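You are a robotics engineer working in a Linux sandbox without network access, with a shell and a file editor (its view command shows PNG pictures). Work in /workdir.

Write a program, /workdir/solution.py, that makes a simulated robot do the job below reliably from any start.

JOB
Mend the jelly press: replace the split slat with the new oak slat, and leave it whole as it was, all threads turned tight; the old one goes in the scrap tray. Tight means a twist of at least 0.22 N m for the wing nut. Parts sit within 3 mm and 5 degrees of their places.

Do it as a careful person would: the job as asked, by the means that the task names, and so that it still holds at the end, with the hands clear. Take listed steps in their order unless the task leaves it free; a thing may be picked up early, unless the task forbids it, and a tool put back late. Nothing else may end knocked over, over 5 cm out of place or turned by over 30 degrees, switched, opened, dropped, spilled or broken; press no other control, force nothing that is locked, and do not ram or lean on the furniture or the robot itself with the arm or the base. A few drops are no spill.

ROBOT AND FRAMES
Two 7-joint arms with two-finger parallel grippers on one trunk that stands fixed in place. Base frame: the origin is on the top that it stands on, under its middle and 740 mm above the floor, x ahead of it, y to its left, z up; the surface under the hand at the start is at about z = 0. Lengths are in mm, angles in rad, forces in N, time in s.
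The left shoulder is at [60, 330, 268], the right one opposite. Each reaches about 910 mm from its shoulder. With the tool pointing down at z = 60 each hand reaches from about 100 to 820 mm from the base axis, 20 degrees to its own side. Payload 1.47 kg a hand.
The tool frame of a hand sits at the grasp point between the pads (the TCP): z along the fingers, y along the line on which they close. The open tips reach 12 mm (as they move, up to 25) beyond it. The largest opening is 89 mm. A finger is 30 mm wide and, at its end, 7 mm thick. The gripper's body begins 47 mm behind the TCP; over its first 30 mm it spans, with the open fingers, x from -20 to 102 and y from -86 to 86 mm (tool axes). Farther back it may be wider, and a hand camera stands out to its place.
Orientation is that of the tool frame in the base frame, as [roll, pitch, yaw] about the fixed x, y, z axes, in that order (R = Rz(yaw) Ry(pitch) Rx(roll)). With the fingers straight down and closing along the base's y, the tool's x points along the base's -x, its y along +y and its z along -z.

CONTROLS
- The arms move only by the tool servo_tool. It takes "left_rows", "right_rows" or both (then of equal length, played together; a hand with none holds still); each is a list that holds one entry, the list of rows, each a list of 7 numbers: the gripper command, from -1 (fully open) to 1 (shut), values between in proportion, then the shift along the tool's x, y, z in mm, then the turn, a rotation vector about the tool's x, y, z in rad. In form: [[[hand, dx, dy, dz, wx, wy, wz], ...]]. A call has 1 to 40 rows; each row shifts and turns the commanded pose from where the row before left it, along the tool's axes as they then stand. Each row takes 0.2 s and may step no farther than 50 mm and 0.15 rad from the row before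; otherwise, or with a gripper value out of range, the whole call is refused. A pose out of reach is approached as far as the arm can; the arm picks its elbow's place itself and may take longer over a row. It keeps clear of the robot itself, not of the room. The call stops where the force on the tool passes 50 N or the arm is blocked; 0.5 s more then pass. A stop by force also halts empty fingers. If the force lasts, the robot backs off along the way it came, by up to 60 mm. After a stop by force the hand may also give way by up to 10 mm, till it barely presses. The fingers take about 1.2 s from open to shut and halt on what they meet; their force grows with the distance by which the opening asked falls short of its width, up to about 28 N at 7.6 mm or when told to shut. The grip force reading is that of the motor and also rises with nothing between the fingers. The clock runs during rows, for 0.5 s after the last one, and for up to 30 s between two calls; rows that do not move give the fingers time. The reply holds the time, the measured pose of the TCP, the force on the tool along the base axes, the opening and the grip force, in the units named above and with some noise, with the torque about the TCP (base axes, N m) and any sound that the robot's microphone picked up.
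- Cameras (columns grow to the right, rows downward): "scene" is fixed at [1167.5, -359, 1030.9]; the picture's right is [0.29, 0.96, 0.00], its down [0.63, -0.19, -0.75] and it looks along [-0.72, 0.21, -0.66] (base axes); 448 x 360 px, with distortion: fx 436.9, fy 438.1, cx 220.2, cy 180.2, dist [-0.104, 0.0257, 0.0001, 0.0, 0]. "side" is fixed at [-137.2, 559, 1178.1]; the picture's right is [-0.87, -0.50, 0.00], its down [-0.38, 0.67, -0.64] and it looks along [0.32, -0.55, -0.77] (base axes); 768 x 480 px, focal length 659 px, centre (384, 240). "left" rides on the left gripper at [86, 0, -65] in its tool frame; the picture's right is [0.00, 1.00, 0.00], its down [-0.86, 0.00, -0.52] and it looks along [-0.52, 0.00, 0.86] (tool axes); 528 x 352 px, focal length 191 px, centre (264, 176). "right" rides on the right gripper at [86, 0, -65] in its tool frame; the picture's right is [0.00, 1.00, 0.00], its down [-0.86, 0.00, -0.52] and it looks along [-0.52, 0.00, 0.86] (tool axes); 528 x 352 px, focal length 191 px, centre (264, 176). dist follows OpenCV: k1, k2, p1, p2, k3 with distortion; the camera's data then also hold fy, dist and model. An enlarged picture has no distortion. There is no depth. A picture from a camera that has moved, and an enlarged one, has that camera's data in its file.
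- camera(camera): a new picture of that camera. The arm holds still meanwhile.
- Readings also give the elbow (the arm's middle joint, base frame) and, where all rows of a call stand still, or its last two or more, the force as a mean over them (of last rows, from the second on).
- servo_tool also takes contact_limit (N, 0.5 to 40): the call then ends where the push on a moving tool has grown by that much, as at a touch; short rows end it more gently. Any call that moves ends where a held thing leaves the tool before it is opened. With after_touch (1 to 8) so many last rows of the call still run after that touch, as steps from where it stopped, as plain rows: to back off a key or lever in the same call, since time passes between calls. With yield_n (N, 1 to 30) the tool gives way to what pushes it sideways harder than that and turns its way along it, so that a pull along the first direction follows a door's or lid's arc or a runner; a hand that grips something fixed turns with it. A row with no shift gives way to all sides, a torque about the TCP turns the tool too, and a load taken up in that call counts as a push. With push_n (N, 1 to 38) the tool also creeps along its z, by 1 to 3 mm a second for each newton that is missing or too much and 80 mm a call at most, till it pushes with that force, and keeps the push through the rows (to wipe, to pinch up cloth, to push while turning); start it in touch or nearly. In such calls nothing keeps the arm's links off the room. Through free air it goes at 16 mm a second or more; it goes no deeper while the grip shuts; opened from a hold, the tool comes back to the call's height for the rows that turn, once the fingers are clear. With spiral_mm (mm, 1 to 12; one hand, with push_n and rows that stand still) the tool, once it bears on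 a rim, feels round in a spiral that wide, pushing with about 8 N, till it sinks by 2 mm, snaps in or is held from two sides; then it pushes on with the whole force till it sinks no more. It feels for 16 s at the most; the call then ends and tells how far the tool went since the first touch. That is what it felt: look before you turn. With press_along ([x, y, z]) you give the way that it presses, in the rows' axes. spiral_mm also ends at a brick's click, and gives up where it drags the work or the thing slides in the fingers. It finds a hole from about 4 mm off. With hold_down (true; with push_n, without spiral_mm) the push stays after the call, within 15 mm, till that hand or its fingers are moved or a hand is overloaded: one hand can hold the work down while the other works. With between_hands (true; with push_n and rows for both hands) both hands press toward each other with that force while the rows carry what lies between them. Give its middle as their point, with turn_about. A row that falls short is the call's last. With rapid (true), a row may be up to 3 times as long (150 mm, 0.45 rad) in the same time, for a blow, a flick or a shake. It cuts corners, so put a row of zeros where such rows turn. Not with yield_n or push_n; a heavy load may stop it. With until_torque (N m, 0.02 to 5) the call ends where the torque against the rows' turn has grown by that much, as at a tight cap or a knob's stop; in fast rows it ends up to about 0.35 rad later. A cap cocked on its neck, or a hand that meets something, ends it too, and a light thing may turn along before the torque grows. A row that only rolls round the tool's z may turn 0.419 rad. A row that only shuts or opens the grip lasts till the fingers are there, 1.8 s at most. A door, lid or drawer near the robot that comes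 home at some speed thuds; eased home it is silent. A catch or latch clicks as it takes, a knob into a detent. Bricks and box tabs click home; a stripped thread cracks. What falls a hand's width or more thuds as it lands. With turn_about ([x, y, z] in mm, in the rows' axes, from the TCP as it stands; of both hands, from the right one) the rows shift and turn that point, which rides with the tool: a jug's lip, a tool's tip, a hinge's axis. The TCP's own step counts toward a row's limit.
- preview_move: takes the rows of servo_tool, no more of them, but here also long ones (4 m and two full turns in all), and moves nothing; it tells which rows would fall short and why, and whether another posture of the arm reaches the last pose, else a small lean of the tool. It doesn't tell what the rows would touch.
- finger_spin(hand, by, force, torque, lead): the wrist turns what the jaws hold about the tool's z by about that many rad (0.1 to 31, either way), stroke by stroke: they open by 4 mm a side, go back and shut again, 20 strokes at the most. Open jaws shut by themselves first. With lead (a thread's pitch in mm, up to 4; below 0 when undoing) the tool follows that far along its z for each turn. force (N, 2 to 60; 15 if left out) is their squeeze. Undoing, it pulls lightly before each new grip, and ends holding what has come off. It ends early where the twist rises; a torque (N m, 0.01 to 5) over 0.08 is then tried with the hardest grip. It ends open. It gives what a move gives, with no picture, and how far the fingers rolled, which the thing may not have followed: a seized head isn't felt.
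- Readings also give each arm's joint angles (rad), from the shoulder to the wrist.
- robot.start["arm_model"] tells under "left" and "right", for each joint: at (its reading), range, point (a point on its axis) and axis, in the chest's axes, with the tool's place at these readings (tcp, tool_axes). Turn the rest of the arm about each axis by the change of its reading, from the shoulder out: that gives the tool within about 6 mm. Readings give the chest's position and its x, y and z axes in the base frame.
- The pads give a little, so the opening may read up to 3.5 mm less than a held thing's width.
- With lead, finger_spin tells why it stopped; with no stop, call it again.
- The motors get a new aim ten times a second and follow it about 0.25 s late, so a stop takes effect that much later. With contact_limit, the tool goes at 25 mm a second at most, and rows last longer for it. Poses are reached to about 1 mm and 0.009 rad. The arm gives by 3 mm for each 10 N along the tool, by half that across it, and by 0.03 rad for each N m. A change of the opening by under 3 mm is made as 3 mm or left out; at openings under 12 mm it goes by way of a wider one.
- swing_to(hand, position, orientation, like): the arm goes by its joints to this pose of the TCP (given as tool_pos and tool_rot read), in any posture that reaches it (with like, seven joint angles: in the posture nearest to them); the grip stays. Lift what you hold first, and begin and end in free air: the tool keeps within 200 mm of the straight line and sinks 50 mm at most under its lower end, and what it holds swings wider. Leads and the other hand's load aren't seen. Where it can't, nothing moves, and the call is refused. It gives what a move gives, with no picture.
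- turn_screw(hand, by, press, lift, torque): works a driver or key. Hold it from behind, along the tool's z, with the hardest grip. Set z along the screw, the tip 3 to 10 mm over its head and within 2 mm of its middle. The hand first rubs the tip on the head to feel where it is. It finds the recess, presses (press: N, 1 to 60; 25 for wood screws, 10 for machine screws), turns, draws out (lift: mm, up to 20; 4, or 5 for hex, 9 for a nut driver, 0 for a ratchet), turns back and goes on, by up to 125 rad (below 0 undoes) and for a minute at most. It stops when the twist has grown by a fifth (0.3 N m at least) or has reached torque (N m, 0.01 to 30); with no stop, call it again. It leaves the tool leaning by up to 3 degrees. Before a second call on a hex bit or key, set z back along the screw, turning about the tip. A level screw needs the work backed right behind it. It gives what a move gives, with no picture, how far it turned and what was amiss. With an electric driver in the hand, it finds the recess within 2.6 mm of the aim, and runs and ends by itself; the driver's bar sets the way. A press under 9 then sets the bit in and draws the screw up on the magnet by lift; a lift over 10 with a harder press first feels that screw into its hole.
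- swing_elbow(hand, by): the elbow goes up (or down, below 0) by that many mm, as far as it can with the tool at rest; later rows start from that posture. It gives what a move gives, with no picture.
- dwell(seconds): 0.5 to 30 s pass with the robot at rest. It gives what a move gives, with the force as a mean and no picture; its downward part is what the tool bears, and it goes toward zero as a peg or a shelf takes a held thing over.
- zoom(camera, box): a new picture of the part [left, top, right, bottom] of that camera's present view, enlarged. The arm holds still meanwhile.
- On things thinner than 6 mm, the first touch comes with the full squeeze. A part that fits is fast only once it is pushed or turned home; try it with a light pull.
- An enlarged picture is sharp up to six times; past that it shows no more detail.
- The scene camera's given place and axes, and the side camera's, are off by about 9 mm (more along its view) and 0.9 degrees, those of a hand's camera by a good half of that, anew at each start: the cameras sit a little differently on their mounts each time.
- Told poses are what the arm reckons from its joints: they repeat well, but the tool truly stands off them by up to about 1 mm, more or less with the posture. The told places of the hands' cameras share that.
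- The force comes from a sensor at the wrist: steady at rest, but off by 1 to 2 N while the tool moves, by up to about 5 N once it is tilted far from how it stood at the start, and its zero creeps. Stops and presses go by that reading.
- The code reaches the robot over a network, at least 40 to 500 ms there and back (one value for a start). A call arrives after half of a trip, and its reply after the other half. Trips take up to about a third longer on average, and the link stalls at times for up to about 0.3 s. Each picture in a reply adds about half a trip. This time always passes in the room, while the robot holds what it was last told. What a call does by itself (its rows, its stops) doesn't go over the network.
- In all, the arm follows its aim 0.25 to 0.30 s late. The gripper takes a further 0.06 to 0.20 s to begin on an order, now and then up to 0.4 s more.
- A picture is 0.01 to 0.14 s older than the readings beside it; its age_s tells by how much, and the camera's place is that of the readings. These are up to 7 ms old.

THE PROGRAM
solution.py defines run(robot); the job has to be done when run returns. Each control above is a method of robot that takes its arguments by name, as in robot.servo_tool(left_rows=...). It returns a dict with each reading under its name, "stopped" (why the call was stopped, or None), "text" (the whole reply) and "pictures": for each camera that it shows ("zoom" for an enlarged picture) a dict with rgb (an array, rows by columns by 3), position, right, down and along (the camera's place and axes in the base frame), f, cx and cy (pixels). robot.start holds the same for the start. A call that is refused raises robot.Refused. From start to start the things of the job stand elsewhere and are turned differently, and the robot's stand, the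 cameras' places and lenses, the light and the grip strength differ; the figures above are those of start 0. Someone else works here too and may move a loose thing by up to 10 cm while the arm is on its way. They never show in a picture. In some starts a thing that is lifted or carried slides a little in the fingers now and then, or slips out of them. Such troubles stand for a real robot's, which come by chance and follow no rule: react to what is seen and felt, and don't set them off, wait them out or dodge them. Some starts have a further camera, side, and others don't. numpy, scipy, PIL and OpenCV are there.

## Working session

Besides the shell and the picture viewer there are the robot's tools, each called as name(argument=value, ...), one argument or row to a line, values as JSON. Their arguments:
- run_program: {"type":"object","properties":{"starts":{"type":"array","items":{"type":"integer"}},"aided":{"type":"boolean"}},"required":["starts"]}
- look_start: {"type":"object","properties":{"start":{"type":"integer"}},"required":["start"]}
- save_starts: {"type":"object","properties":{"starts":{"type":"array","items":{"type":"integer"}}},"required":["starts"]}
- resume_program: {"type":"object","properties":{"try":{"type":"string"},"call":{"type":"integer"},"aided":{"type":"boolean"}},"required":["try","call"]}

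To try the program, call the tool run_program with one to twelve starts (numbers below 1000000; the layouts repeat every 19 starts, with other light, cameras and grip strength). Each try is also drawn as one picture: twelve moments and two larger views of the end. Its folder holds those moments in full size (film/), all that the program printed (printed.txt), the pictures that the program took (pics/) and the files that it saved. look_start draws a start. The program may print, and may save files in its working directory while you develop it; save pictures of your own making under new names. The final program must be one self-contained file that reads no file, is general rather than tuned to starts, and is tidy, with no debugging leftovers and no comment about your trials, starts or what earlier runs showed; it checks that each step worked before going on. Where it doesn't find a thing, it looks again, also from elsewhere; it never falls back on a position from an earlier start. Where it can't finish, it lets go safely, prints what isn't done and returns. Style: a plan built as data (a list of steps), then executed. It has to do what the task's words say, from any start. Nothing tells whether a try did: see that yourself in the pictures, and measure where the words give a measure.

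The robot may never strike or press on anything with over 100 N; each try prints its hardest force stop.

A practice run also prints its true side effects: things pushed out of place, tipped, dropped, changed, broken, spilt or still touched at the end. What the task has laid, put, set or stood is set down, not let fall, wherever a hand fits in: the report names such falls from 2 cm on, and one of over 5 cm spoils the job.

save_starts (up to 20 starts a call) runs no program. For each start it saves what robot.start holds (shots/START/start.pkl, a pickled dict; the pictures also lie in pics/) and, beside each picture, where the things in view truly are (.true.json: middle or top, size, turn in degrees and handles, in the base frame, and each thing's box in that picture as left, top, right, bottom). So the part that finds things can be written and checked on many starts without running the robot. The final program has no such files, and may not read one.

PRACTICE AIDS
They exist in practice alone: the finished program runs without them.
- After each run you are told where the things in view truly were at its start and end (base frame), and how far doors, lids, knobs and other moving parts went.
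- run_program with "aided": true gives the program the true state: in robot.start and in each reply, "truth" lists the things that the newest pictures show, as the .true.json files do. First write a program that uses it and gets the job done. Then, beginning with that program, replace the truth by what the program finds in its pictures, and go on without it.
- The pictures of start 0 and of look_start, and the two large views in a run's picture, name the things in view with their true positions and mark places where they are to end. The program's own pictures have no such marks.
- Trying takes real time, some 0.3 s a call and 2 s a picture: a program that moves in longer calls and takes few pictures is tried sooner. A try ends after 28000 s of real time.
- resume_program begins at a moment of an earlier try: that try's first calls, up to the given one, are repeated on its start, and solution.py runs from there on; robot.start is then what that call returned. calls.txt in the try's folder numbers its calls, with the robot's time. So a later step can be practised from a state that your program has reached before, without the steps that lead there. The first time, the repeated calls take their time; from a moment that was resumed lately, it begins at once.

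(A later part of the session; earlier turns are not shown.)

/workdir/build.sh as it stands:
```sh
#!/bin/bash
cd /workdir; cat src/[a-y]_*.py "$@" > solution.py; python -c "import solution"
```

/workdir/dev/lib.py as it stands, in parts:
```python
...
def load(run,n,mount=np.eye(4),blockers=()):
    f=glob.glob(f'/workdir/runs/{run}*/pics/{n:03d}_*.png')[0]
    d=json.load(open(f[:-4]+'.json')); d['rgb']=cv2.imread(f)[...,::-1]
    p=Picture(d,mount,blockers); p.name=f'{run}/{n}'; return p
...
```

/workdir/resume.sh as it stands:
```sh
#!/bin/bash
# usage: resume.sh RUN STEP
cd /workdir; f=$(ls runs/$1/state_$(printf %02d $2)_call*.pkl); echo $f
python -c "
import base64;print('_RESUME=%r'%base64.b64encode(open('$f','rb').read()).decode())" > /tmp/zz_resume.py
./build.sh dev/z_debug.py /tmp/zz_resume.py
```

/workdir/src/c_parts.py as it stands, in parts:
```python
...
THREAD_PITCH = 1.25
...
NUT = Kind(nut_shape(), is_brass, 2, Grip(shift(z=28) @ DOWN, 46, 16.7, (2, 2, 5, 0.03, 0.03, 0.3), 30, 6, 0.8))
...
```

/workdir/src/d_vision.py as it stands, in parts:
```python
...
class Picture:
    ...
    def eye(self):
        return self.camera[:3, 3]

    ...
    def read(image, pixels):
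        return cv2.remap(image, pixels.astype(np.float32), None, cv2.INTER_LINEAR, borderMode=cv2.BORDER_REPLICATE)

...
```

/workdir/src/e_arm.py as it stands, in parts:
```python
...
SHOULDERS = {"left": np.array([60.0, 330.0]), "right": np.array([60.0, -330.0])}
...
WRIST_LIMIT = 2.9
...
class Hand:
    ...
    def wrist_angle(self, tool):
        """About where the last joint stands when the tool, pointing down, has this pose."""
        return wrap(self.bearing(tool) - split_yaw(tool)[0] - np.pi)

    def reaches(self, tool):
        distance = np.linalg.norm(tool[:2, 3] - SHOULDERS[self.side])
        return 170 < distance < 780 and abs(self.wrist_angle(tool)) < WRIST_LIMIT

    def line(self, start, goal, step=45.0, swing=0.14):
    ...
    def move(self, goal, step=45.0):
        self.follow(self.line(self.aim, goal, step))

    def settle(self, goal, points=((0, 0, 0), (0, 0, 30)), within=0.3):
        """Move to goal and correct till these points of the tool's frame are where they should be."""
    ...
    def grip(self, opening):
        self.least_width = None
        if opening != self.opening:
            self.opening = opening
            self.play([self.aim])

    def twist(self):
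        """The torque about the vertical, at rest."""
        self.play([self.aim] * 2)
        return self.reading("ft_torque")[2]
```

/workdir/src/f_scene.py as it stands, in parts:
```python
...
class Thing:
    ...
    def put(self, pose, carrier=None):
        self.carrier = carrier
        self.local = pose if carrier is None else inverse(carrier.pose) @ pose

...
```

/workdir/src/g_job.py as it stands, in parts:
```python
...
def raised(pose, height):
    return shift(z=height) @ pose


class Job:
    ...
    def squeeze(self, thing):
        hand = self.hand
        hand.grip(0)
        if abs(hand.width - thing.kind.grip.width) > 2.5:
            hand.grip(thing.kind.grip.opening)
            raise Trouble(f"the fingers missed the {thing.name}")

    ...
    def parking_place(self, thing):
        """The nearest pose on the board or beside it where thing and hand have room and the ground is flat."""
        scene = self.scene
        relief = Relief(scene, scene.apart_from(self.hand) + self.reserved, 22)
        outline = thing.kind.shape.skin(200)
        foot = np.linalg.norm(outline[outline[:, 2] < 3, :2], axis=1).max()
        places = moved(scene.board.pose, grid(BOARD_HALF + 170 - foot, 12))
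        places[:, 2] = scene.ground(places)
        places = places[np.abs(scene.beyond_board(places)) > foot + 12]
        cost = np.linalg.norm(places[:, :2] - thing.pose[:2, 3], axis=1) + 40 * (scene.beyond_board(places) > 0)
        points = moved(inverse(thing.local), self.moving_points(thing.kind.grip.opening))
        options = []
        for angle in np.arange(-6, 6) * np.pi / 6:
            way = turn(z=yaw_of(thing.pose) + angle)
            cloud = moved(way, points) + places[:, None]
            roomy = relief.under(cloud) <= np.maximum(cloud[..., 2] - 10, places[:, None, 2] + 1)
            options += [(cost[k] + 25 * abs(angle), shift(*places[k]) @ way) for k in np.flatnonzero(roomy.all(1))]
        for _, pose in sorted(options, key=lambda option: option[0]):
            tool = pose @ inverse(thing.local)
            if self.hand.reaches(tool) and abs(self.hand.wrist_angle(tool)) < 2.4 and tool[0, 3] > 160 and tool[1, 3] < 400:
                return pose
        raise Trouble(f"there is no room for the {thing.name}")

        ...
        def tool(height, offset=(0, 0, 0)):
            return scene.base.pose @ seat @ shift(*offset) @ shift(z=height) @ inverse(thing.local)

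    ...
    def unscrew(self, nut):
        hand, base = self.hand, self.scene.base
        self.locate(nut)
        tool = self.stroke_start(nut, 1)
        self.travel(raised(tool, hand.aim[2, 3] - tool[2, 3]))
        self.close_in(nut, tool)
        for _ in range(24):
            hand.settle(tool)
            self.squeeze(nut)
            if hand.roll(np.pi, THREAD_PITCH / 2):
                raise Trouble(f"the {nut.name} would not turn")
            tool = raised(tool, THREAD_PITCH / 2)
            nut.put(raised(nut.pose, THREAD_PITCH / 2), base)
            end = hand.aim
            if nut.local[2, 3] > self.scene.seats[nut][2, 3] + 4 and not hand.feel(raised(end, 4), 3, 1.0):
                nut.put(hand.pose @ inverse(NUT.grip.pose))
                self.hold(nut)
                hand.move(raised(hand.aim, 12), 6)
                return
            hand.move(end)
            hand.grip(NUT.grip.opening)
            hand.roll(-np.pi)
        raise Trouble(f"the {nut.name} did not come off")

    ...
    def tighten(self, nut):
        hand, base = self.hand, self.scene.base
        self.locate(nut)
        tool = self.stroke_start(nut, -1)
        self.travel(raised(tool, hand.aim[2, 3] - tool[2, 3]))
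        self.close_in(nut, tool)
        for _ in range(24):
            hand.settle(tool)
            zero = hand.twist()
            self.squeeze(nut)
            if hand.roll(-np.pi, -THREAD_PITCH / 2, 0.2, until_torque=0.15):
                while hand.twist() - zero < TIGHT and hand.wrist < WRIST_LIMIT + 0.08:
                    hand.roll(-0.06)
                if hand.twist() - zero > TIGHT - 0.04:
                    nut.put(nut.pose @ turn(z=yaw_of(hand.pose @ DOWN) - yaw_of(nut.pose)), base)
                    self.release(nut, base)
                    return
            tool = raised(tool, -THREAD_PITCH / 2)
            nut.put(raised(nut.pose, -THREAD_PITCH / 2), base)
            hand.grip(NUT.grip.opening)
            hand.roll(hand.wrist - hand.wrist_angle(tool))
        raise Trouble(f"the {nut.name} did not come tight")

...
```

```bash
cd /workdir; grep -n "STEP\|FIT" runs/018_start0/log.txt | cut -c1-150 | tail -22; sed -n '/STEP 3/,+32p' runs/018_start0/log.txt | cut -c1-170; echo ...; tail -32 runs/018_start0/log.txt | cut -c1-330 | head -18
```

```text
1:   0 === STEP 0 look over the table
6:   7 FIT survey  0.85 409 [311.44 -68.17  -0.  ] y-89.30 t0.00 d  0.5s
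7:   7 FIT search press 0.48 1530 [295.97  49.86  12.  ] y63.65 t0.00 d  1.9s
11:  11 FIT calibrate  0.62 664 [295.62  50.71   9.41] y-115.70 t0.00 d  0.4s
14:  14 FIT calibrate  0.69 646 [291.46  53.64   9.01] y-115.46 t0.00 d  0.3s
17:  17 FIT calibrate  0.68 691 [294.73  57.74   9.31] y-115.61 t0.00 d  0.2s
20:  20 FIT calibrate  0.60 614 [298.93  54.76  10.41] y-115.38 t0.00 d  0.3s
21:  20 FIT search scrap tray 0.83 638 [ 349.72 -178.17   12.  ] y5.05 t0.00 d  0.5s
29:  20 === STEP 1 find the new slat
32:  23 FIT search new slat 0.71 195 [ 253.92 -265.49   12.  ] y89.91 t0.00 d  0.2s
33:  23 === STEP 2 keep the way into the tray free
34:  23 === STEP 3 take off the first wing nut
39:  28 FIT fit_near first wing nut 0.80 137 [332.48 132.44 191.26] y-115.71 t0.15 d [ 0.28 -0.38  0.  ] 0.1s
205: 186 === STEP 4 take off the second wing nut
212: 193 FIT fit_near second wing nut 0.86 136 [257.87 -24.42 190.44] y-115.82 t0.14 d [ 0.04  0.07 -0.3 ] 0.0s
365: 344 === STEP 5 take off the yoke
369: 348 FIT fit_near yoke 0.72 447 [295.5   55.09 125.43] y-115.55 t0.18 d [0.35 0.77 0.43] 0.2s
388: 365 === STEP 6 take off the collar
393: 370 FIT fit_near collar 0.89 312 [295.81  54.82 106.14] y-115.30 t0.14 d [0.62 0.46 0.14] 0.2s
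  23 === STEP 3 take off the first wing nut
  24    t62 n1 g-0.03 [ 313.6 -233.5  329.5] J7 -1.48 F [-0.1, 0.2, 0.3] Tz 0.0 w 46.0   
  25    t65 n11 g-0.03 [331.7 133.4 323. ] J7 -0.12 F [-0.5, 0.2, 0.3] Tz 0.0 w 46.0   
  26    t68 n12 g-0.03 [332.1 133.3 263.2] J7 -0.12 F [-0.4, 0.0, 0.4] Tz 0.0 w 46.0 {'contact_limit': 8}  
  27    t69 n1 g-0.03 [332.1 133.3 263.6] J7 -0.12 F [-0.2, 0.0, 0.1] Tz 0.0 w 46.0   
  28 FIT fit_near first wing nut 0.80 137 [332.48 132.44 191.26] y-115.71 t0.15 d [ 0.28 -0.38  0.  ] 0.1s
  29    t76 n24 g-0.03 [331.8 133.2 263.4] J7 2.81 F [-0.2, 0.2, 0.0] Tz -0.01 w 46.0   
  30    t77 n1 g-0.03 [331.8 133.2 263.5] J7 2.81 F [-0.2, 0.1, 0.0] Tz -0.01 w 46.0   
  31    t78 n1 g-0.03 [332.4 132.2 263. ] J7 2.82 F [0.3, 0.0, 0.3] Tz -0.01 w 46.0   
  32    t79 n1 g-0.03 [332.1 132.1 243.7] J7 2.81 F [-0.2, 0.0, 0.4] Tz -0.01 w 46.0   
  33    t80 n1 g-0.03 [332.4 132.9 243.4] J7 2.81 F [-0.4, 0.2, 0.1] Tz 0.0 w 46.0   
  34    t81 n1 g-0.03 [332.  132.  242.6] J7 2.81 F [0.0, 0.0, -0.4] Tz 0.0 w 46.0   
  35    t82 n1 g-0.03 [332.4 132.4 243.6] J7 2.81 F [-0.2, 0.1, 0.1] Tz -0.01 w 46.0   
  36    t85 n9 g-0.03 [332.6 133.  219.4] J7 2.81 F [-0.3, 0.0, 0.5] Tz 0.0 w 46.0 {'contact_limit': 5}  
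  37    t86 n1 g-0.03 [332.5 132.8 219.3] J7 2.81 F [-0.2, 0.0, 0.5] Tz 0.0 w 46.0   
  38    t87 n1 g-0.03 [332.5 132.8 219.1] J7 2.81 F [0.1, -0.1, 0.4] Tz 0.0 w 46.0   
  39    t88 n1 g-0.03 [332.5 132.7 219.2] J7 2.81 F [-0.2, 0.3, 0.2] Tz 0.0 w 46.0   
  40    t89 n1 g-0.03 [331.8 131.8 219.1] J7 2.81 F [-0.2, 0.2, 0.4] Tz -0.01 w 46.0   
  41    t90 n1 g-0.03 [333.  132.1 218.8] J7 2.81 F [-0.3, 0.2, 0.2] Tz 0.0 w 46.0   
  42    t91 n1 g-0.03 [332.6 132.2 219.1] J7 2.81 F [-0.4, 0.3, 0.1] Tz -0.01 w 46.0   
  43    t93 n1 g1.00 [331.8 132.4 218.9] J7 2.81 F [-2.4, 0.6, 0.3] Tz 0.01 w 17.2   
  44    t95 n8 g1.00 [331.7 131.7 219.9] J7 -0.27 F [-2.9, -1.6, 0.9] Tz -0.03 w 16.1   
  45    t96 n1 g1.00 [331.8 131.7 219.9] J7 -0.27 F [-2.7, -1.8, 0.9] Tz -0.03 w 16.1   
  46    t98 n1 g-0.03 [332.6 132.4 220.3] J7 -0.27 F [-0.3, 0.3, 0.3] Tz 0.0 w 46.0   
  47    t100 n8 g-0.03 [332.8 132.2 220.1] J7 2.81 F [-0.1, 0.2, 0.2] Tz -0.01 w 46.0   
  48    t101 n1 g-0.03 [332.5 132.6 220.3] J7 2.80 F [-0.2, 0.6, 0.2] Tz -0.01 w 46.0   
  49    t103 n1 g1.00 [332.1 132.8 220.2] J7 2.80 F [-1.7, 1.1, 0.3] Tz -0.02 w 16.1   
  50    t105 n8 g1.00 [331.7 131.7 221.2] J7 -0.27 F [-2.4, -1.6, 1.2] Tz -0.04 w 16.1   
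  51    t106 n1 g1.00 [331.7 131.7 221.2] J7 -0.27 F [-2.1, -1.6, 1.1] Tz -0.04 w 16.1   
  52    t108 n1 g-0.03 [332.2 132.1 221.4] J7 -0.27 F [-0.3, 0.3, 0.4] Tz 0.0 w 46.0   
  53    t111 n8 g-0.03 [331.8 132.4 220.6] J7 2.81 F [-0.1, 0.5, -0.1] Tz 0.0 w 46.0   
  54    t112 n1 g-0.03 [332.7 132.4 220.8] J7 2.80 F [0.2, 0.2, 0.1] Tz -0.01 w 46.0   
  55    t113 n1 g-0.03 [332.7 132.4 220.8] J7 2.80 F [-0.1, 0.3, 0.3] Tz -0.01 w 46.0   
...
 364    t585 n1 g-0.03 [353.3 212.8 138.3] J7 -1.18 F [0.2, 0.5, -0.4] Tz 0.0 w 45.5   
 365    t587 n4 g-0.03 [353.  212.7 168.3] J7 -1.17 F [0.0, 0.6, -0.5] Tz 0.0 w 45.5   
 365       TRUE press yoke (354.0, 212.0, 70.0) -145.0 0
 365 === STEP 6 take off the collar
 366    t588 n1 g0.42 [353.  212.7 168.4] J7 -1.17 F [0.1, 0.4, -0.6] Tz 0.0 w 25.5   
 367    t591 n12 g0.42 [251.2  74.6 243.5] J7 0.19 F [-0.1, 0.8, -0.7] Tz -0.03 w 25.5   
 368    t594 n11 g0.42 [251.6  74.4 190.2] J7 0.21 F [0.2, 0.6, -0.7] Tz -0.02 w 25.5 {'contact_limit': 8}  
 369    t595 n1 g0.42 [251.5  74.5 190.6] J7 0.21 F [0.2, 0.5, -0.5] Tz -0.02 w 25.5   
 370 FIT fit_near collar 0.89 312 [295.81  54.82 106.14] y-115.30 t0.14 d [0.62 0.46 0.14] 0.2s
 371    t597 n1 g0.42 [247.3  77.5 170.5] J7 0.23 F [0.0, 0.8, -0.4] Tz -0.02 w 25.5   
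 372    t600 n9 g0.42 [252.1  75.6 143.7] J7 0.24 F [0.1, 0.5, -0.5] Tz -0.02 w 25.5 {'contact_limit': 5}  
 373    t601 n1 g1.00 [252.3  75.9 144.4] J7 0.24 F [0.2, 0.3, 1.2] Tz -0.01 w 5.5   
 374    t604 n7 g1.00 [251.9  75.3 171.8] J7 0.22 F [-0.2, 0.6, -1.2] Tz -0.02 w 5.5 {'contact_limit': 15}  
 375    t607 n14 g1.00 [298.8 305.1 258. ] J7 0.09 F [0.0, 0.7, -0.6] Tz -0.03 w 5.5   ['right hand out of reach, approached as far as the arm can: row 8 (row 8: the arm is stretched; short by 9.0 mm and 0.0 rad)']
 376    t608 n3 g1.00 [298.8 304.  260.2] J7 0.09 F [0.2, 0.6, -1.1] Tz -0.02 w 5.5   ['right hand out of reach, approached as far as the arm can: row 1 (row 1: the arm is stretched; short by 37.0 mm and 0.0 rad)']
 376 Traceback (most recent call last):
  File "solution.py", line 1365, in run
    try: _run(r)
```

View /workdir/runs/018_start0/film.png

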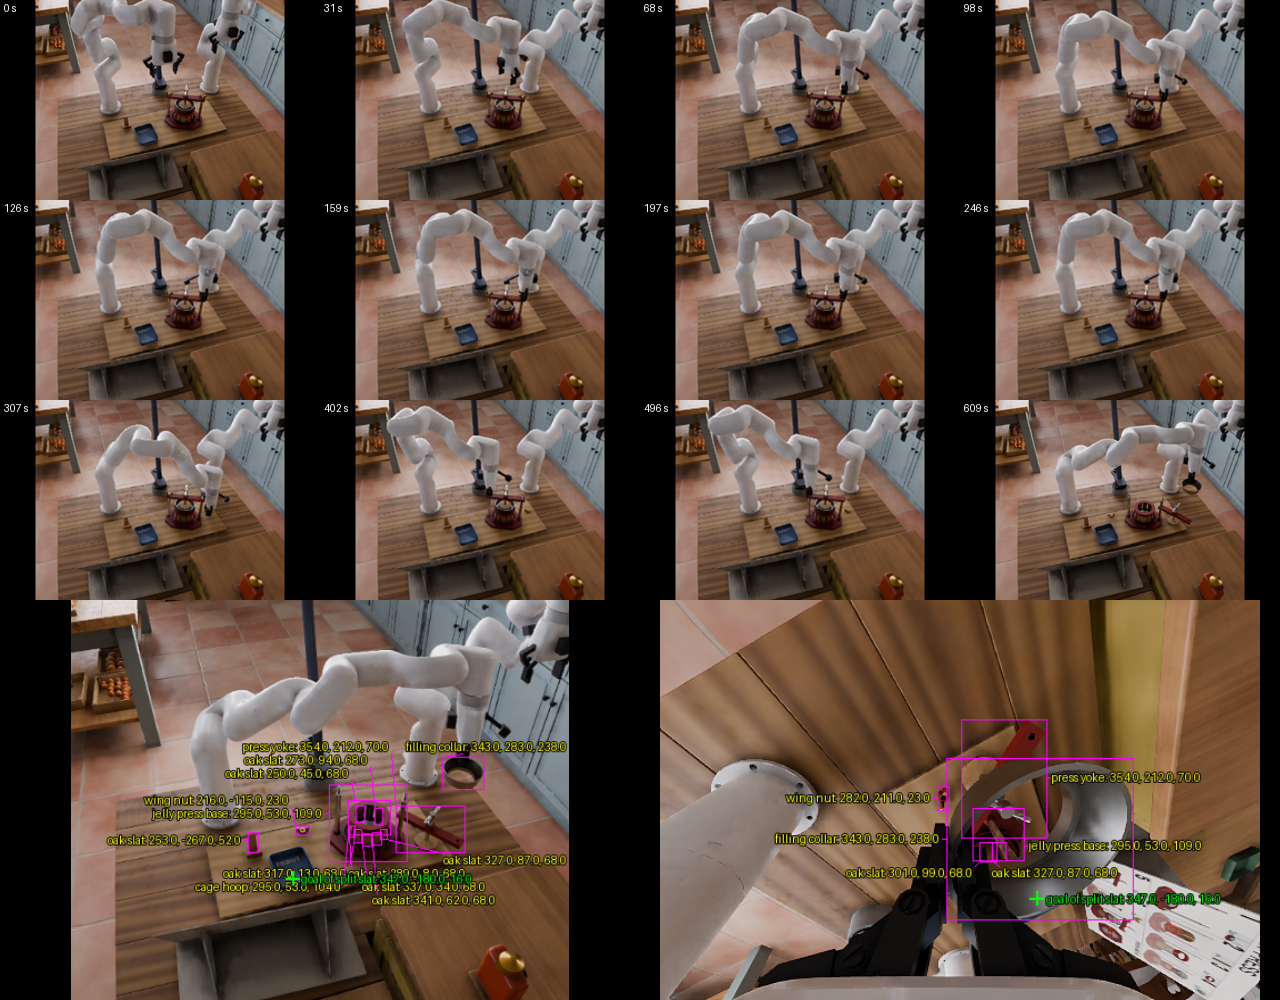

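```bash
cd /workdir && python - <<'E'
s=open('src/e_arm.py').read()
s=s.replace('''        distance = np.linalg.norm(tool[:2, 3] - SHOULDERS[self.side])
        return 170 < distance < 780 and abs(self.wrist_angle(tool)) < WRIST_LIMIT
''','''        distance = np.linalg.norm(tool[:2, 3] - SHOULDERS[self.side])
        return 170 < distance < farthest and abs(self.wrist_angle(tool)) < WRIST_LIMIT
''').replace('def reaches(self, tool):','def reaches(self, tool, farthest=690):')
open('src/e_arm.py','w').write(s)
s=open('src/g_job.py').read()
s=s.replace('if self.hand.reaches(tool) and abs(self.hand.wrist_angle(tool)) < 2.4 and tool[0, 3] > 160 and tool[1, 3] < 400:','if self.hand.reaches(tool, 590) and abs(self.hand.wrist_angle(tool)) < 2.4 and tool[0, 3] > 160:')
s=s.replace('''        for _ in range(24):
            hand.settle(tool)
            self.squeeze(nut)
''','''        for _ in range(24):
            self.squeeze(nut)
''').replace('''            tool = raised(tool, THREAD_PITCH / 2)
            nut.put(raised(nut.pose, THREAD_PITCH / 2), base)
''','''            nut.put(raised(nut.pose, THREAD_PITCH / 2), base)
''').replace('''            hand.move(end)
            hand.grip(NUT.grip.opening)
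''','''            if hand.aim is not end:
                hand.move(end)
            hand.grip(NUT.grip.opening)
''').replace('''            hand.settle(tool)
            zero = hand.twist()
''','''            zero = hand.twist()
''')
open('src/g_job.py','w').write(s)
E
sed -n '/ 170 /,/STEP 4/p' runs/018_start0/log.txt | cut -c1-200 | tail -19; ./resume.sh 018_start0 6
```

```text
 176    t293 n1 g1.00 [280.9 212.1  58.1] J7 -0.10 F [-0.1, 0.1, -0.1] Tz 0.0 w 16.5   
 177    t294 n1 g1.00 [280.9 212.1  58.1] J7 -0.10 F [0.0, -0.1, -0.1] Tz 0.0 w 16.5   
 178    t295 n1 g1.00 [281.6 210.5  57.8] J7 -0.11 F [0.1, 0.4, 0.0] Tz 0.0 w 16.5   
 179    t296 n1 g1.00 [282.  211.7  57.8] J7 -0.11 F [0.3, 0.1, -0.3] Tz 0.0 w 16.5   
 180    t297 n1 g1.00 [280.7 212.   57.7] J7 -0.10 F [-0.2, 0.2, -0.4] Tz 0.0 w 16.5   
 181    t298 n1 g1.00 [282.  211.5  58.5] J7 -0.11 F [-0.2, 0.3, -0.2] Tz -0.01 w 16.5   
 182    t302 n16 g1.00 [281.8 211.8  40.2] J7 -0.10 F [0.1, 0.4, 0.4] Tz 0.0 w 16.5 {'contact_limit': 3.0} stopped in row 16 (right hand): the force on the tool changed by as much as was asked; the 
 183    t304 n4 g1.00 [281.7 211.9  40.3] J7 -0.10 F [-0.2, 0.0, 0.6] Tz 0.0 w 16.5 {'contact_limit': 3.0} stopped in row 3 (right hand): the force on the tool changed by as much as was asked; the  
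 184    t305 n1 g0.49 [281.7 211.9  40.1] J7 -0.10 F [0.4, 0.4, 0.0] Tz -0.01 w 22.0   
 185    t307 n1 g-0.03 [281.7 212.   40.1] J7 -0.10 F [0.2, 0.4, 0.0] Tz 0.0 w 46.0   
 186    t308 n3 g-0.03 [281.7 211.4  70.8] J7 -0.10 F [0.1, 0.2, -0.3] Tz -0.01 w 46.0   
 186       TRUE jelly press base (295.0, 53.0, 109.0) -116.0 0
 186       TRUE cage hoop (295.0, 53.0, 104.0) -116.0 0
 186       TRUE filling collar (295.0, 53.0, 123.0) -116.0 0
 186       TRUE press yoke (295.0, 53.0, 183.0) -116.0 0
 186       TRUE wing nut (282.0, 211.0, 23.0) 54.0 0
 186       TRUE wing nut (258.0, -25.0, 202.0) -116.0 0
 186       TRUE split slat (254.0, 73.0, 68.0) -116.0 0
 186 === STEP 4 take off the second wing nut
runs/018_start0/state_06_call365.pkl
```

resume_program(
  try="018_start0",
  call=365,
  aided=true,
)

```text
start 0: the program ran to its end; ended at 622 s after 19 calls; force stops 0; side effects: jp collar is still touched; picture: runs/019_start0/film.png
truly, at the start (base frame, mm): jelly press base middle [295.0, 53.0, 109.0], turned -115.0 degrees; oak slat middle [253.0, -267.0, 52.0], turned -89.0 degrees; oak slat middle [249.0, 44.0, 68.0], turned -79.0 degrees; oak slat middle [289.0, 7.0, 68.0], turned -7.0 degrees; oak slat middle [317.0, 12.0, 68.0], turned 29.0 degrees; oak slat middle [336.0, 33.0, 68.0], turned 65.0 degrees; oak slat middle [340.0, 61.0, 68.0], turned 101.0 degrees; oak slat middle [326.0, 86.0, 68.0], turned 137.0 degrees; oak slat middle [301.0, 98.0, 68.0], turned 173.0 degrees; oak slat middle [273.0, 93.0, 68.0], turned -151.0 degrees; cage hoop middle [295.0, 53.0, 104.0], turned -115.0 degrees; filling collar middle [295.0, 53.0, 123.0], turned -115.0 degrees; press yoke middle [295.0, 53.0, 183.0], turned -115.0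 degrees; wing nut middle [332.0, 131.0, 202.0], turned -115.0 degrees; wing nut middle [257.0, -26.0, 202.0], turned -115.0 degrees; split slat middle [253.0, 72.0, 68.0], turned -115.0 degrees
truly, at the end (base frame, mm): jelly press base middle [295.0, 53.0, 109.0], turned -116.0 degrees; oak slat middle [253.0, -267.0, 52.0], turned -89.0 degrees; oak slat middle [250.0, 45.0, 68.0], turned -80.0 degrees; oak slat middle [264.0, 20.0, 68.0], turned -44.0 degrees; oak slat middle [289.0, 8.0, 68.0], turned -8.0 degrees; oak slat middle [317.0, 13.0, 68.0], turned 28.0 degrees; oak slat middle [337.0, 33.0, 68.0], turned 64.0 degrees; oak slat middle [341.0, 62.0, 68.0], turned 100.0 degrees; oak slat middle [327.0, 87.0, 68.0], turned 136.0 degrees; oak slat middle [301.0, 99.0, 68.0], turned 172.0 degrees; oak slat middle [273.0, 94.0, 68.0], turned -152.0 degrees; cage hoop middle [295.0, 53.0, 105.0], turned -116.0 degrees; filling collar middle [215.0, -525.0, 357.0], turned -114.0 degrees; press yoke middle [354.0, 212.0, 70.0], turned -145.0 degrees; wing nut middle [282.0, 211.0, 23.0], turned 54.0 degrees; wing nut middle [216.0, -115.0, 23.0], turned 82.0 degrees
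collar: something stood in the way
Stopped: something stood in the way. Not done: take off the collar; take off the hoop; find the split slat; lay the split slat in the scrap tray; put in the new slat; put the hoop back; put the collar back; put the yoke back; start the second wing nut; tighten the second wing nut; start the first wing nut; tighten the first wing nut
```

```bash
cd /workdir; cat runs/019_start0/log.txt | cut -c1-250 | tail -22; cat runs/019_start0/calls.txt | tail -22 | head -5
```

```text
 367 === STEP 6 take off the collar
 368    t590 n1 g0.42 [353.1 213.  168.4] J7 -1.17 F [0.1, 0.3, -0.6] Tz 0.0 w 25.5   
 369    t593 n12 g0.42 [250.9  74.5 243.4] J7 0.20 F [0.3, 0.8, -0.6] Tz -0.03 w 25.5   
 370    t596 n11 g0.42 [251.6  74.8 190.3] J7 0.22 F [0.0, 0.3, -0.2] Tz -0.01 w 25.5 {'contact_limit': 8}  
 371    t597 n1 g0.42 [251.5  74.9 190.6] J7 0.22 F [0.0, 0.3, -0.3] Tz -0.01 w 25.5   
 372 FIT fit_near collar 0.91 312 [295.66  55.08 106.21] y-115.30 t0.13 d [0.48 0.72 0.21] 0.3s
 373    t599 n1 g0.42 [247.7  78.2 170.2] J7 0.24 F [-0.1, 0.2, -0.2] Tz -0.02 w 25.5   
 374    t600 n1 g0.42 [246.3  77.4 171.2] J7 0.24 F [0.1, 0.4, -0.6] Tz -0.02 w 25.5   
 375    t601 n1 g0.42 [247.9  78.1 171. ] J7 0.23 F [0.1, 0.2, -0.5] Tz -0.01 w 25.5   
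 376    t602 n1 g0.42 [246.8  78.3 170.7] J7 0.23 F [0.4, 0.6, -0.6] Tz -0.02 w 25.5   
 377    t603 n1 g0.42 [247.6  77.8 170.5] J7 0.23 F [0.4, 0.5, -0.7] Tz -0.03 w 25.5   
 378    t604 n1 g0.42 [246.5  78.  170.4] J7 0.23 F [0.2, 0.7, -0.5] Tz -0.03 w 25.5   
 379    t607 n9 g0.42 [252.1  75.2 144. ] J7 0.23 F [0.2, 0.3, -0.5] Tz -0.02 w 25.5 {'contact_limit': 5}  
 380    t609 n1 g1.00 [252.1  75.5 144.8] J7 0.24 F [0.5, 0.4, 1.0] Tz -0.03 w 5.3   
 381    t611 n7 g1.00 [251.2  75.  171.8] J7 0.22 F [0.1, 0.5, -1.7] Tz -0.03 w 5.3 {'contact_limit': 15}  
 382    t619 n23 g1.00 [ 169.8 -502.5   75.7] J7 -1.49 F [0.0, 0.6, -1.1] Tz -0.02 w 5.3   
 383    t620 n4 g1.00 [ 170.4 -503.6   70.5] J7 -1.50 F [0.2, 0.5, -1.2] Tz -0.02 w 5.3 {'contact_limit': 8}  ['right hand out of reach, approached as far as the arm can: row 2 (row 2: joint 2, 4 at its end (1 is at the shoulder); short by 6.0 mm and
 384    t622 n7 g1.00 [ 171.3 -504.8  380.1] J7 -1.34 F [0.3, 0.6, -1.1] Tz -0.03 w 5.3   
 384 === END
363 583.3 s servo_tool
364 584.9 s servo_tool
365 586.6 s servo_tool
366 587.9 s dwell
367 588.2 s camera
```

```bash
cd /workdir && for d in runs/013_start* runs/015_start* runs/018_start0 runs/019_start0; do echo $d $(stat -c %y $d/solution.py | cut -c12-19) $(ls -tr --time-style=+%T -l $d/pics 2>/dev/null| sed -n 2p | awk '{print $6}') $(stat -c %y $d/film.png | cut -c12-19) $(tail -1 $d/calls.txt) $(ls $d/pics | wc -l); done; python - <<'E'
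import json,glob,numpy as np
for s in range(19):
    T={}
    for f in glob.glob(f'shots/{s}/**/*.true.json',recursive=True):
        d=json.load(open(f)); d=d if isinstance(d,list) else d.get('things',d)
        for t in d:
            if 'centre' in t: T.setdefault(t['name'],set()).add(tuple(t['centre']))
    ns=[c for c in T['oak slat'] if c[2]<60]; b=list(T['jelly press base'])[0]
    print(s,ns,[round(np.hypot(c[0]-60,c[1]+330)) for c in ns],b,round(np.hypot(b[0]-60,b[1]+330)))
E
```

```text
runs/013_start1 03:56:14 00:00:00 00:00:00 42 67.0 s servo_tool 10
runs/013_start2 03:56:20 00:00:00 00:00:00 42 69.0 s servo_tool 10
runs/013_start3 03:56:11 00:00:00 00:00:00 42 71.2 s servo_tool 10
runs/013_start4 03:55:37 00:00:00 00:00:00 42 67.1 s servo_tool 10
runs/013_start5 03:55:38 00:00:00 00:00:00 42 64.1 s servo_tool 10
runs/013_start6 03:55:41 00:00:00 00:00:00 42 77.2 s servo_tool 10
runs/013_start7 03:55:35 00:00:00 00:00:00 19 37.8 s servo_tool 10
runs/013_start8 03:56:15 00:00:00 00:00:00 42 72.7 s servo_tool 10
runs/015_start0 04:20:18 00:00:00 00:00:00 18 31.1 s preview_move 22
runs/015_start10 04:20:18 00:00:00 00:00:00 2 7.1 s servo_tool 8
runs/015_start11 04:20:38 00:00:00 00:00:00 17 25.9 s servo_tool 22
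runs/015_start12 04:20:38 00:00:00 00:00:00 16 27.6 s servo_tool 22
runs/015_start15 04:20:20 00:00:00 00:00:00 16 28.2 s servo_tool 22
runs/015_start16 04:20:36 00:00:00 00:00:00 16 25.1 s servo_tool 22
runs/015_start18 04:20:20 00:00:00 00:00:00 16 24.0 s servo_tool 22
runs/015_start6 04:20:37 00:00:00 00:00:00 16 29.7 s servo_tool 22
runs/018_start0 04:35:19 00:00:00 00:00:00 376 608.5 s servo_tool 30
runs/019_start0 04:47:56 00:00:00 00:00:00 384 622.1 s servo_tool 4
0 [(253.0, -267.0, 52.0)] [203] (295.0, 53.0, 109.0) 449
1 [(311.0, -332.0, 52.0)] [251] (375.0, -82.0, 109.0) 401
2 [(196.0, -220.0, 52.0)] [175] (289.0, -9.0, 109.0) 394
3 [(207.0, -158.0, 52.0)] [226] (278.0, 91.0, 109.0) 474
4 [(268.0, -259.0, 52.0)] [220] (354.0, 58.0, 109.0) 487
5 [(312.0, -170.0, 52.0)] [299] (336.0, 99.0, 109.0) 510
6 [(205.0, -235.0, 52.0)] [173] (237.0, -73.0, 109.0) 312
7 [(274.0, -224.0, 52.0)] [239] (371.0, 90.0, 109.0) 523
8 [(202.0, -123.0, 52.0)] [251] (289.0, 125.0, 109.0) 509
9 [(251.0, -208.0, 52.0)] [227] (294.0, 107.0, 109.0) 496
10 [(222.0, -375.0, 52.0)] [168] (228.0, -81.0, 109.0) 300
11 [(310.0, -172.0, 52.0)] [296] (349.0, -18.0, 109.0) 425
12 [(271.0, -263.0, 52.0)] [221] (275.0, 24.0, 109.0) 414
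13 [(274.0, -272.0, 52.0)] [222] (316.0, 100.0, 109.0) 500
14 [(273.0, -217.0, 52.0)] [241] (306.0, 51.0, 109.0) 454
15 [(244.0, -305.0, 52.0)] [186] (318.0, 62.0, 109.0) 469
16 [(328.0, -351.0, 52.0)] [269] (391.0, -127.0, 109.0) 388
17 [(204.0, -156.0, 52.0)] [226] (299.0, 126.0, 109.0) 515
18 [(296.0, -70.0, 52.0)] [351] (350.0, 89.0, 109.0) 510
```

```bash
cd /workdir && cat > dev/kin.py <<'E'
import pickle,numpy as np
from scipy.spatial.transform import Rotation as R
from scipy.optimize import least_squares
np.set_printoptions(precision=2,suppress=True,linewidth=200)
st=pickle.load(open('/workdir/shots/0/start.pkl','rb')); M=st['arm_model']['right']
if __name__=='__main__': print(M)
E
python dev/kin.py
```

```text
{'at': [0.80285, -0.22113, -0.14364, 1.66382, -0.03089, 1.69419, -2.4836], 'range': [[-3.05433, 3.05433], [-2.02458, 2.05949], [-3.05433, 3.05433], [-0.05236, 3.15905], [-3.05433, 3.05433], [-1.65806, 3.10669], [-3.05433, 3.05433]], 'point': [[60.0, -330.0, 0.0], [60.0, -330.0, 0.0], [15.4, -376.2, 285.9], [56.0, -345.0, 297.3], [318.5, -144.9, 417.1], [318.5, -144.9, 417.1], [378.7, -98.2, 320.3]], 'axis': [[0.0, 0.0, 1.0], [-0.7194, 0.6946, 0.0], [-0.1524, -0.1578, 0.9756], [-0.6149, 0.788, 0.0314], [0.7845, 0.6073, 0.1255], [-0.6122, 0.7907, 0.0007], [0.0015, 0.0021, -1.0]], 'slides': [False, False, False, False, False, False, False], 'tcp': [379.0, -97.8, 170.5], 'tool_axes': [[-1.0, -0.0009, -0.0015], [-0.0009, 1.0, 0.0021], [0.0015, 0.0021, -1.0]]}
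```

```bash
cd /workdir && cat > dev/kin.py <<'E'
import pickle,numpy as np
from scipy.spatial.transform import Rotation as R
from scipy.optimize import least_squares
np.set_printoptions(precision=2,suppress=True,linewidth=200)
st=pickle.load(open('/workdir/shots/0/start.pkl','rb')); M=st['arm_model']['right']
AT=np.array(M['at']); RG=np.array(M['range']); PT=np.array(M['point'])+[0,0,268]; AX=np.array(M['axis']); AX/=np.linalg.norm(AX,axis=1)[:,None]
T0=np.eye(4); T0[:3,3]=np.array(M['tcp'])+[0,0,268]; T0[:3,:3]=np.array(M['tool_axes']).T
def fk(q,all=False):
    T=np.eye(4); P=[]
    for p,a,d in zip(PT,AX,q-AT):
        P.append(T[:3,:3]@p+T[:3,3]); S=np.eye(4); S[:3,:3]=R.from_rotvec(a*d).as_matrix(); S[:3,3]=p-S[:3,:3]@p; T=T@S
    return (T@T0,np.array(P)) if all else T@T0
def ik(T,q0):
    def f(q):
        E=fk(q); return np.r_[E[:3,3]-T[:3,3],200*R.from_matrix(E[:3,:3]@T[:3,:3].T).as_rotvec(),0.05*(q-q0)]
    r=least_squares(f,q0,bounds=(RG[:,0]+.03,RG[:,1]-.03)); return r.x,np.linalg.norm(r.fun[:6])
if __name__=='__main__':
  for z in (40,70,100,150,220):
    for d in (150,170,200,240,280):
        T=np.diag([-1.,1,-1,1]); T[:3,:3]=R.from_euler('z',np.pi).as_matrix()@T[:3,:3]; T[:3,3]=60+d,-330,z
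        q,e=ik(T,np.array([0,0,0,.5,0,.5,0.])); print(z,d,q,round(e,1),fk(q,1)[1][3])
E
python dev/kin.py
```

```text
40 150 [-0.85 -1.99  1.53  3.13  1.48  2.04 -0.86] 17.7 [-78.09 -94.36 149.57]
40 170 [-0.84 -1.99  1.56  3.13  1.55  2.01 -0.84] 6.4 [-78.49 -95.38 148.01]
40 200 [-0.57 -0.74  0.93  3.13  0.92  0.75 -0.56] 0.0 [ -64.17 -200.22  505.41]
40 240 [ 0.   -0.37  0.    3.05  0.    0.45  0.  ] 0.0 [   4.04 -330.02  560.4 ]
40 280 [ 0.   -0.21  0.    2.92 -0.    0.43  0.  ] 0.0 [  50.61 -330.02  565.56]
70 150 [-0.89 -1.99  1.29  3.13  1.26  2.03 -0.89] 10.6 [-72.6  -85.99 160.76]
70 170 [-0.88 -1.96  1.32  3.13  1.33  1.96 -0.87] 0.0 [-76.86 -84.83 169.11]
70 200 [-0.42 -0.86  0.66  3.13  0.65  0.87 -0.41] 0.0 [-103.87 -220.82  491.27]
70 240 [ 0.   -0.52  0.    3.03  0.    0.63  0.  ] 0.0 [ -39.69 -330.03  548.52]
70 280 [ 0.   -0.34  0.    2.9  -0.    0.58  0.  ] 0.0 [  12.72 -330.02  561.93]
100 150 [-0.9  -1.99  1.07  3.13  1.07  2.   -0.89] 0.5 [-76.02 -83.73 170.67]
100 170 [-0.66 -1.45  0.88  3.13  0.88  1.46 -0.65] 0.0 [-141.62 -121.78  335.94]
100 200 [ 0.   -0.89  0.    3.11  0.    0.92  0.  ] 0.0 [-135.24 -330.07  492.74]
100 240 [ 0.   -0.64  0.    3.    0.    0.78  0.  ] 0.0 [ -72.6  -330.04  534.54]
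100 280 [ 0.   -0.44  0.    2.87  0.    0.71  0.  ] 0.0 [ -18.5  -330.03  555.17]
150 150 [ 0.   -1.37  0.    3.11  0.    1.4   0.  ] 0.0 [-216.53 -330.12  378.28]
150 170 [ 0.   -1.21  0.    3.07  0.    1.28  0.  ] 0.0 [-196.28 -330.1   419.49]
150 200 [ 0.   -1.01  0.    3.01  0.    1.14  0.  ] 0.0 [-159.48 -330.08  469.14]
150 240 [ 0.   -0.77  0.    2.91  0.    1.01  0.  ] 0.0 [-106.62 -330.05  514.71]
150 280 [ 0.   -0.58  0.    2.8   0.    0.92  0.  ] 0.0 [ -55.38 -330.03  542.44]
220 150 [ 0.   -1.31  0.    2.9   0.    1.56  0.  ] 0.0 [-209.49 -330.08  394.5 ]
220 170 [ 0.   -1.2   0.    2.87  0.    1.47  0.  ] 0.0 [-194.26 -330.09  422.86]
220 200 [ 0.   -1.04  0.    2.82  0.    1.37  0.  ] 0.0 [-166.96 -330.06  460.66]
220 240 [ 0.   -0.85  0.    2.74  0.    1.25  0.  ] 0.0 [-125.35 -330.05  500.97]
220 280 [ 0.   -0.67  0.    2.65  0.    1.17  0.  ] 0.0 [ -81.27 -330.04  530.05]
```

```bash
cd /workdir && head -14 runs/013_start2/printed.txt | cut -c1-250; grep -c "reach" runs/013_start*/printed.txt; tail -32 runs/013_start2/solution.py
```

```text
start [289.  -9. 109.] -111.0 [196.0, -220.0, 52.0] -94.0 []
near [196.0, -220.0, 52.0] -94.0 [] [[289.0, -9.0, 109.0]]
t 15.4 k 0 z 130.6 inhand [ 0.31  0.06 47.6 ] tilt 0 at [196.0, -220.0, 83.0] w 8.0 None []
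t 28.6 k 1 z 320.5 inhand [-0.32 -0.3  50.5 ] tilt 0 at [196.0, -220.0, 270.0] w 8.0 None []
t 43.4 k 2 z 200.8 inhand [ 0.37 -0.37 52.8 ] tilt 0 at [197.0, -218.0, 148.0] w 8.0 None []
go [ 197.8 -218.2  120. ] yaw -94.1 F [0.1, -0.5, 0.4] T [-0.02, 0.05, 0.0] w 8.0 28.5 J7 -0.396 stopped in row 8 (right hand): the force on the tool changed by as much as  
runs/013_start1/printed.txt:0
runs/013_start2/printed.txt:0
runs/013_start3/printed.txt:0
runs/013_start4/printed.txt:0
runs/013_start5/printed.txt:0
runs/013_start6/printed.txt:0
runs/013_start7/printed.txt:0
runs/013_start8/printed.txt:0
        u=np.clip(u,hw*1.5,528-hw*1.5); v=np.clip(v,hw,352-hw)
        r=s.r.zoom(camera=s.h,box=[int(round(b)) for b in (u-hw*1.5,v-hw,u+hw*1.5,v+hw)])
        s.truth=r.get('truth')
        return r['pictures']['zoom']
def truth(robot,*names,cam='side'):
    r=robot.camera(camera=cam)
    L=[t for t in r['truth'] if t['name'] in names]
    for t in L: print('   TRUE',t['name'],t['centre'],t['yaw'],'tilt',t['tilt'],t['foot_top_z'])
    return L
def spare(T,C):
    L=[t for t in T if t['name']=='oak slat' and np.hypot(t['centre'][0]-C[0],t['centre'][1]-C[1])>60]
    return L[0] if L else None
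def run(robot):
    l=Arm(robot,'left'); a=Arm(robot,'right')
    T=robot.start['truth']; B=[t for t in T if t['name']=='jelly press base'][0]; C=np.array(B['centre'])
    s=spare(T,C); S=np.array(s['centre'])*[1,1,0]
    print('start',C,B['yaw'],s['centre'],s['yaw'],[t.get('top') for t in T if 'tray' in t['name']])
    l.go([250,480,450],0)
    a.go(S+Z*400,rad(s['yaw'])); a.grip(30); a.go(S+Z*130)
    T=robot.camera(camera='right')['truth']; s=spare(T,C); S=np.array(s['centre'])*[1,1,0]
    print('near',s['centre'],s['yaw'],[t.get('top') for t in T if 'tray' in t['name']],[t['centre'] for t in T if 'base' in t['name']])
    a.go(S+Z*130,rad(s['yaw'])); a.go(S+Z*100,step=10,contact_limit=5); a.grip(0)
    last=None
    for k in range(5):
      for P in [S+Z*130,S+Z*200,S+Z*320,S+[60,0,320],S+[0,-60,320],S+Z*200]:
        r=a.go(P,step=20); s=spare(r['truth'],C); p,R=a.pose()
        if s is None: print('none'); continue
        d=R.T@(np.array(s['centre'])-p)
        if last is None or np.linalg.norm(d-last)>1.8 or r['stopped']:
            print('t',r['clock'],'k',k,'z',p[2],'inhand',d,'tilt',s['tilt'],'at',s['centre'],'w',a.width,r['stopped'],[x for x in r['text'].split('\n') if 'sound' in x or 'heard' in x]); last=d
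        if a.width<3: return
    a.go(S+Z*130); a.go(S+Z*100,step=2,contact_limit=4); a.grip(30); a.go(S+Z*200)
```

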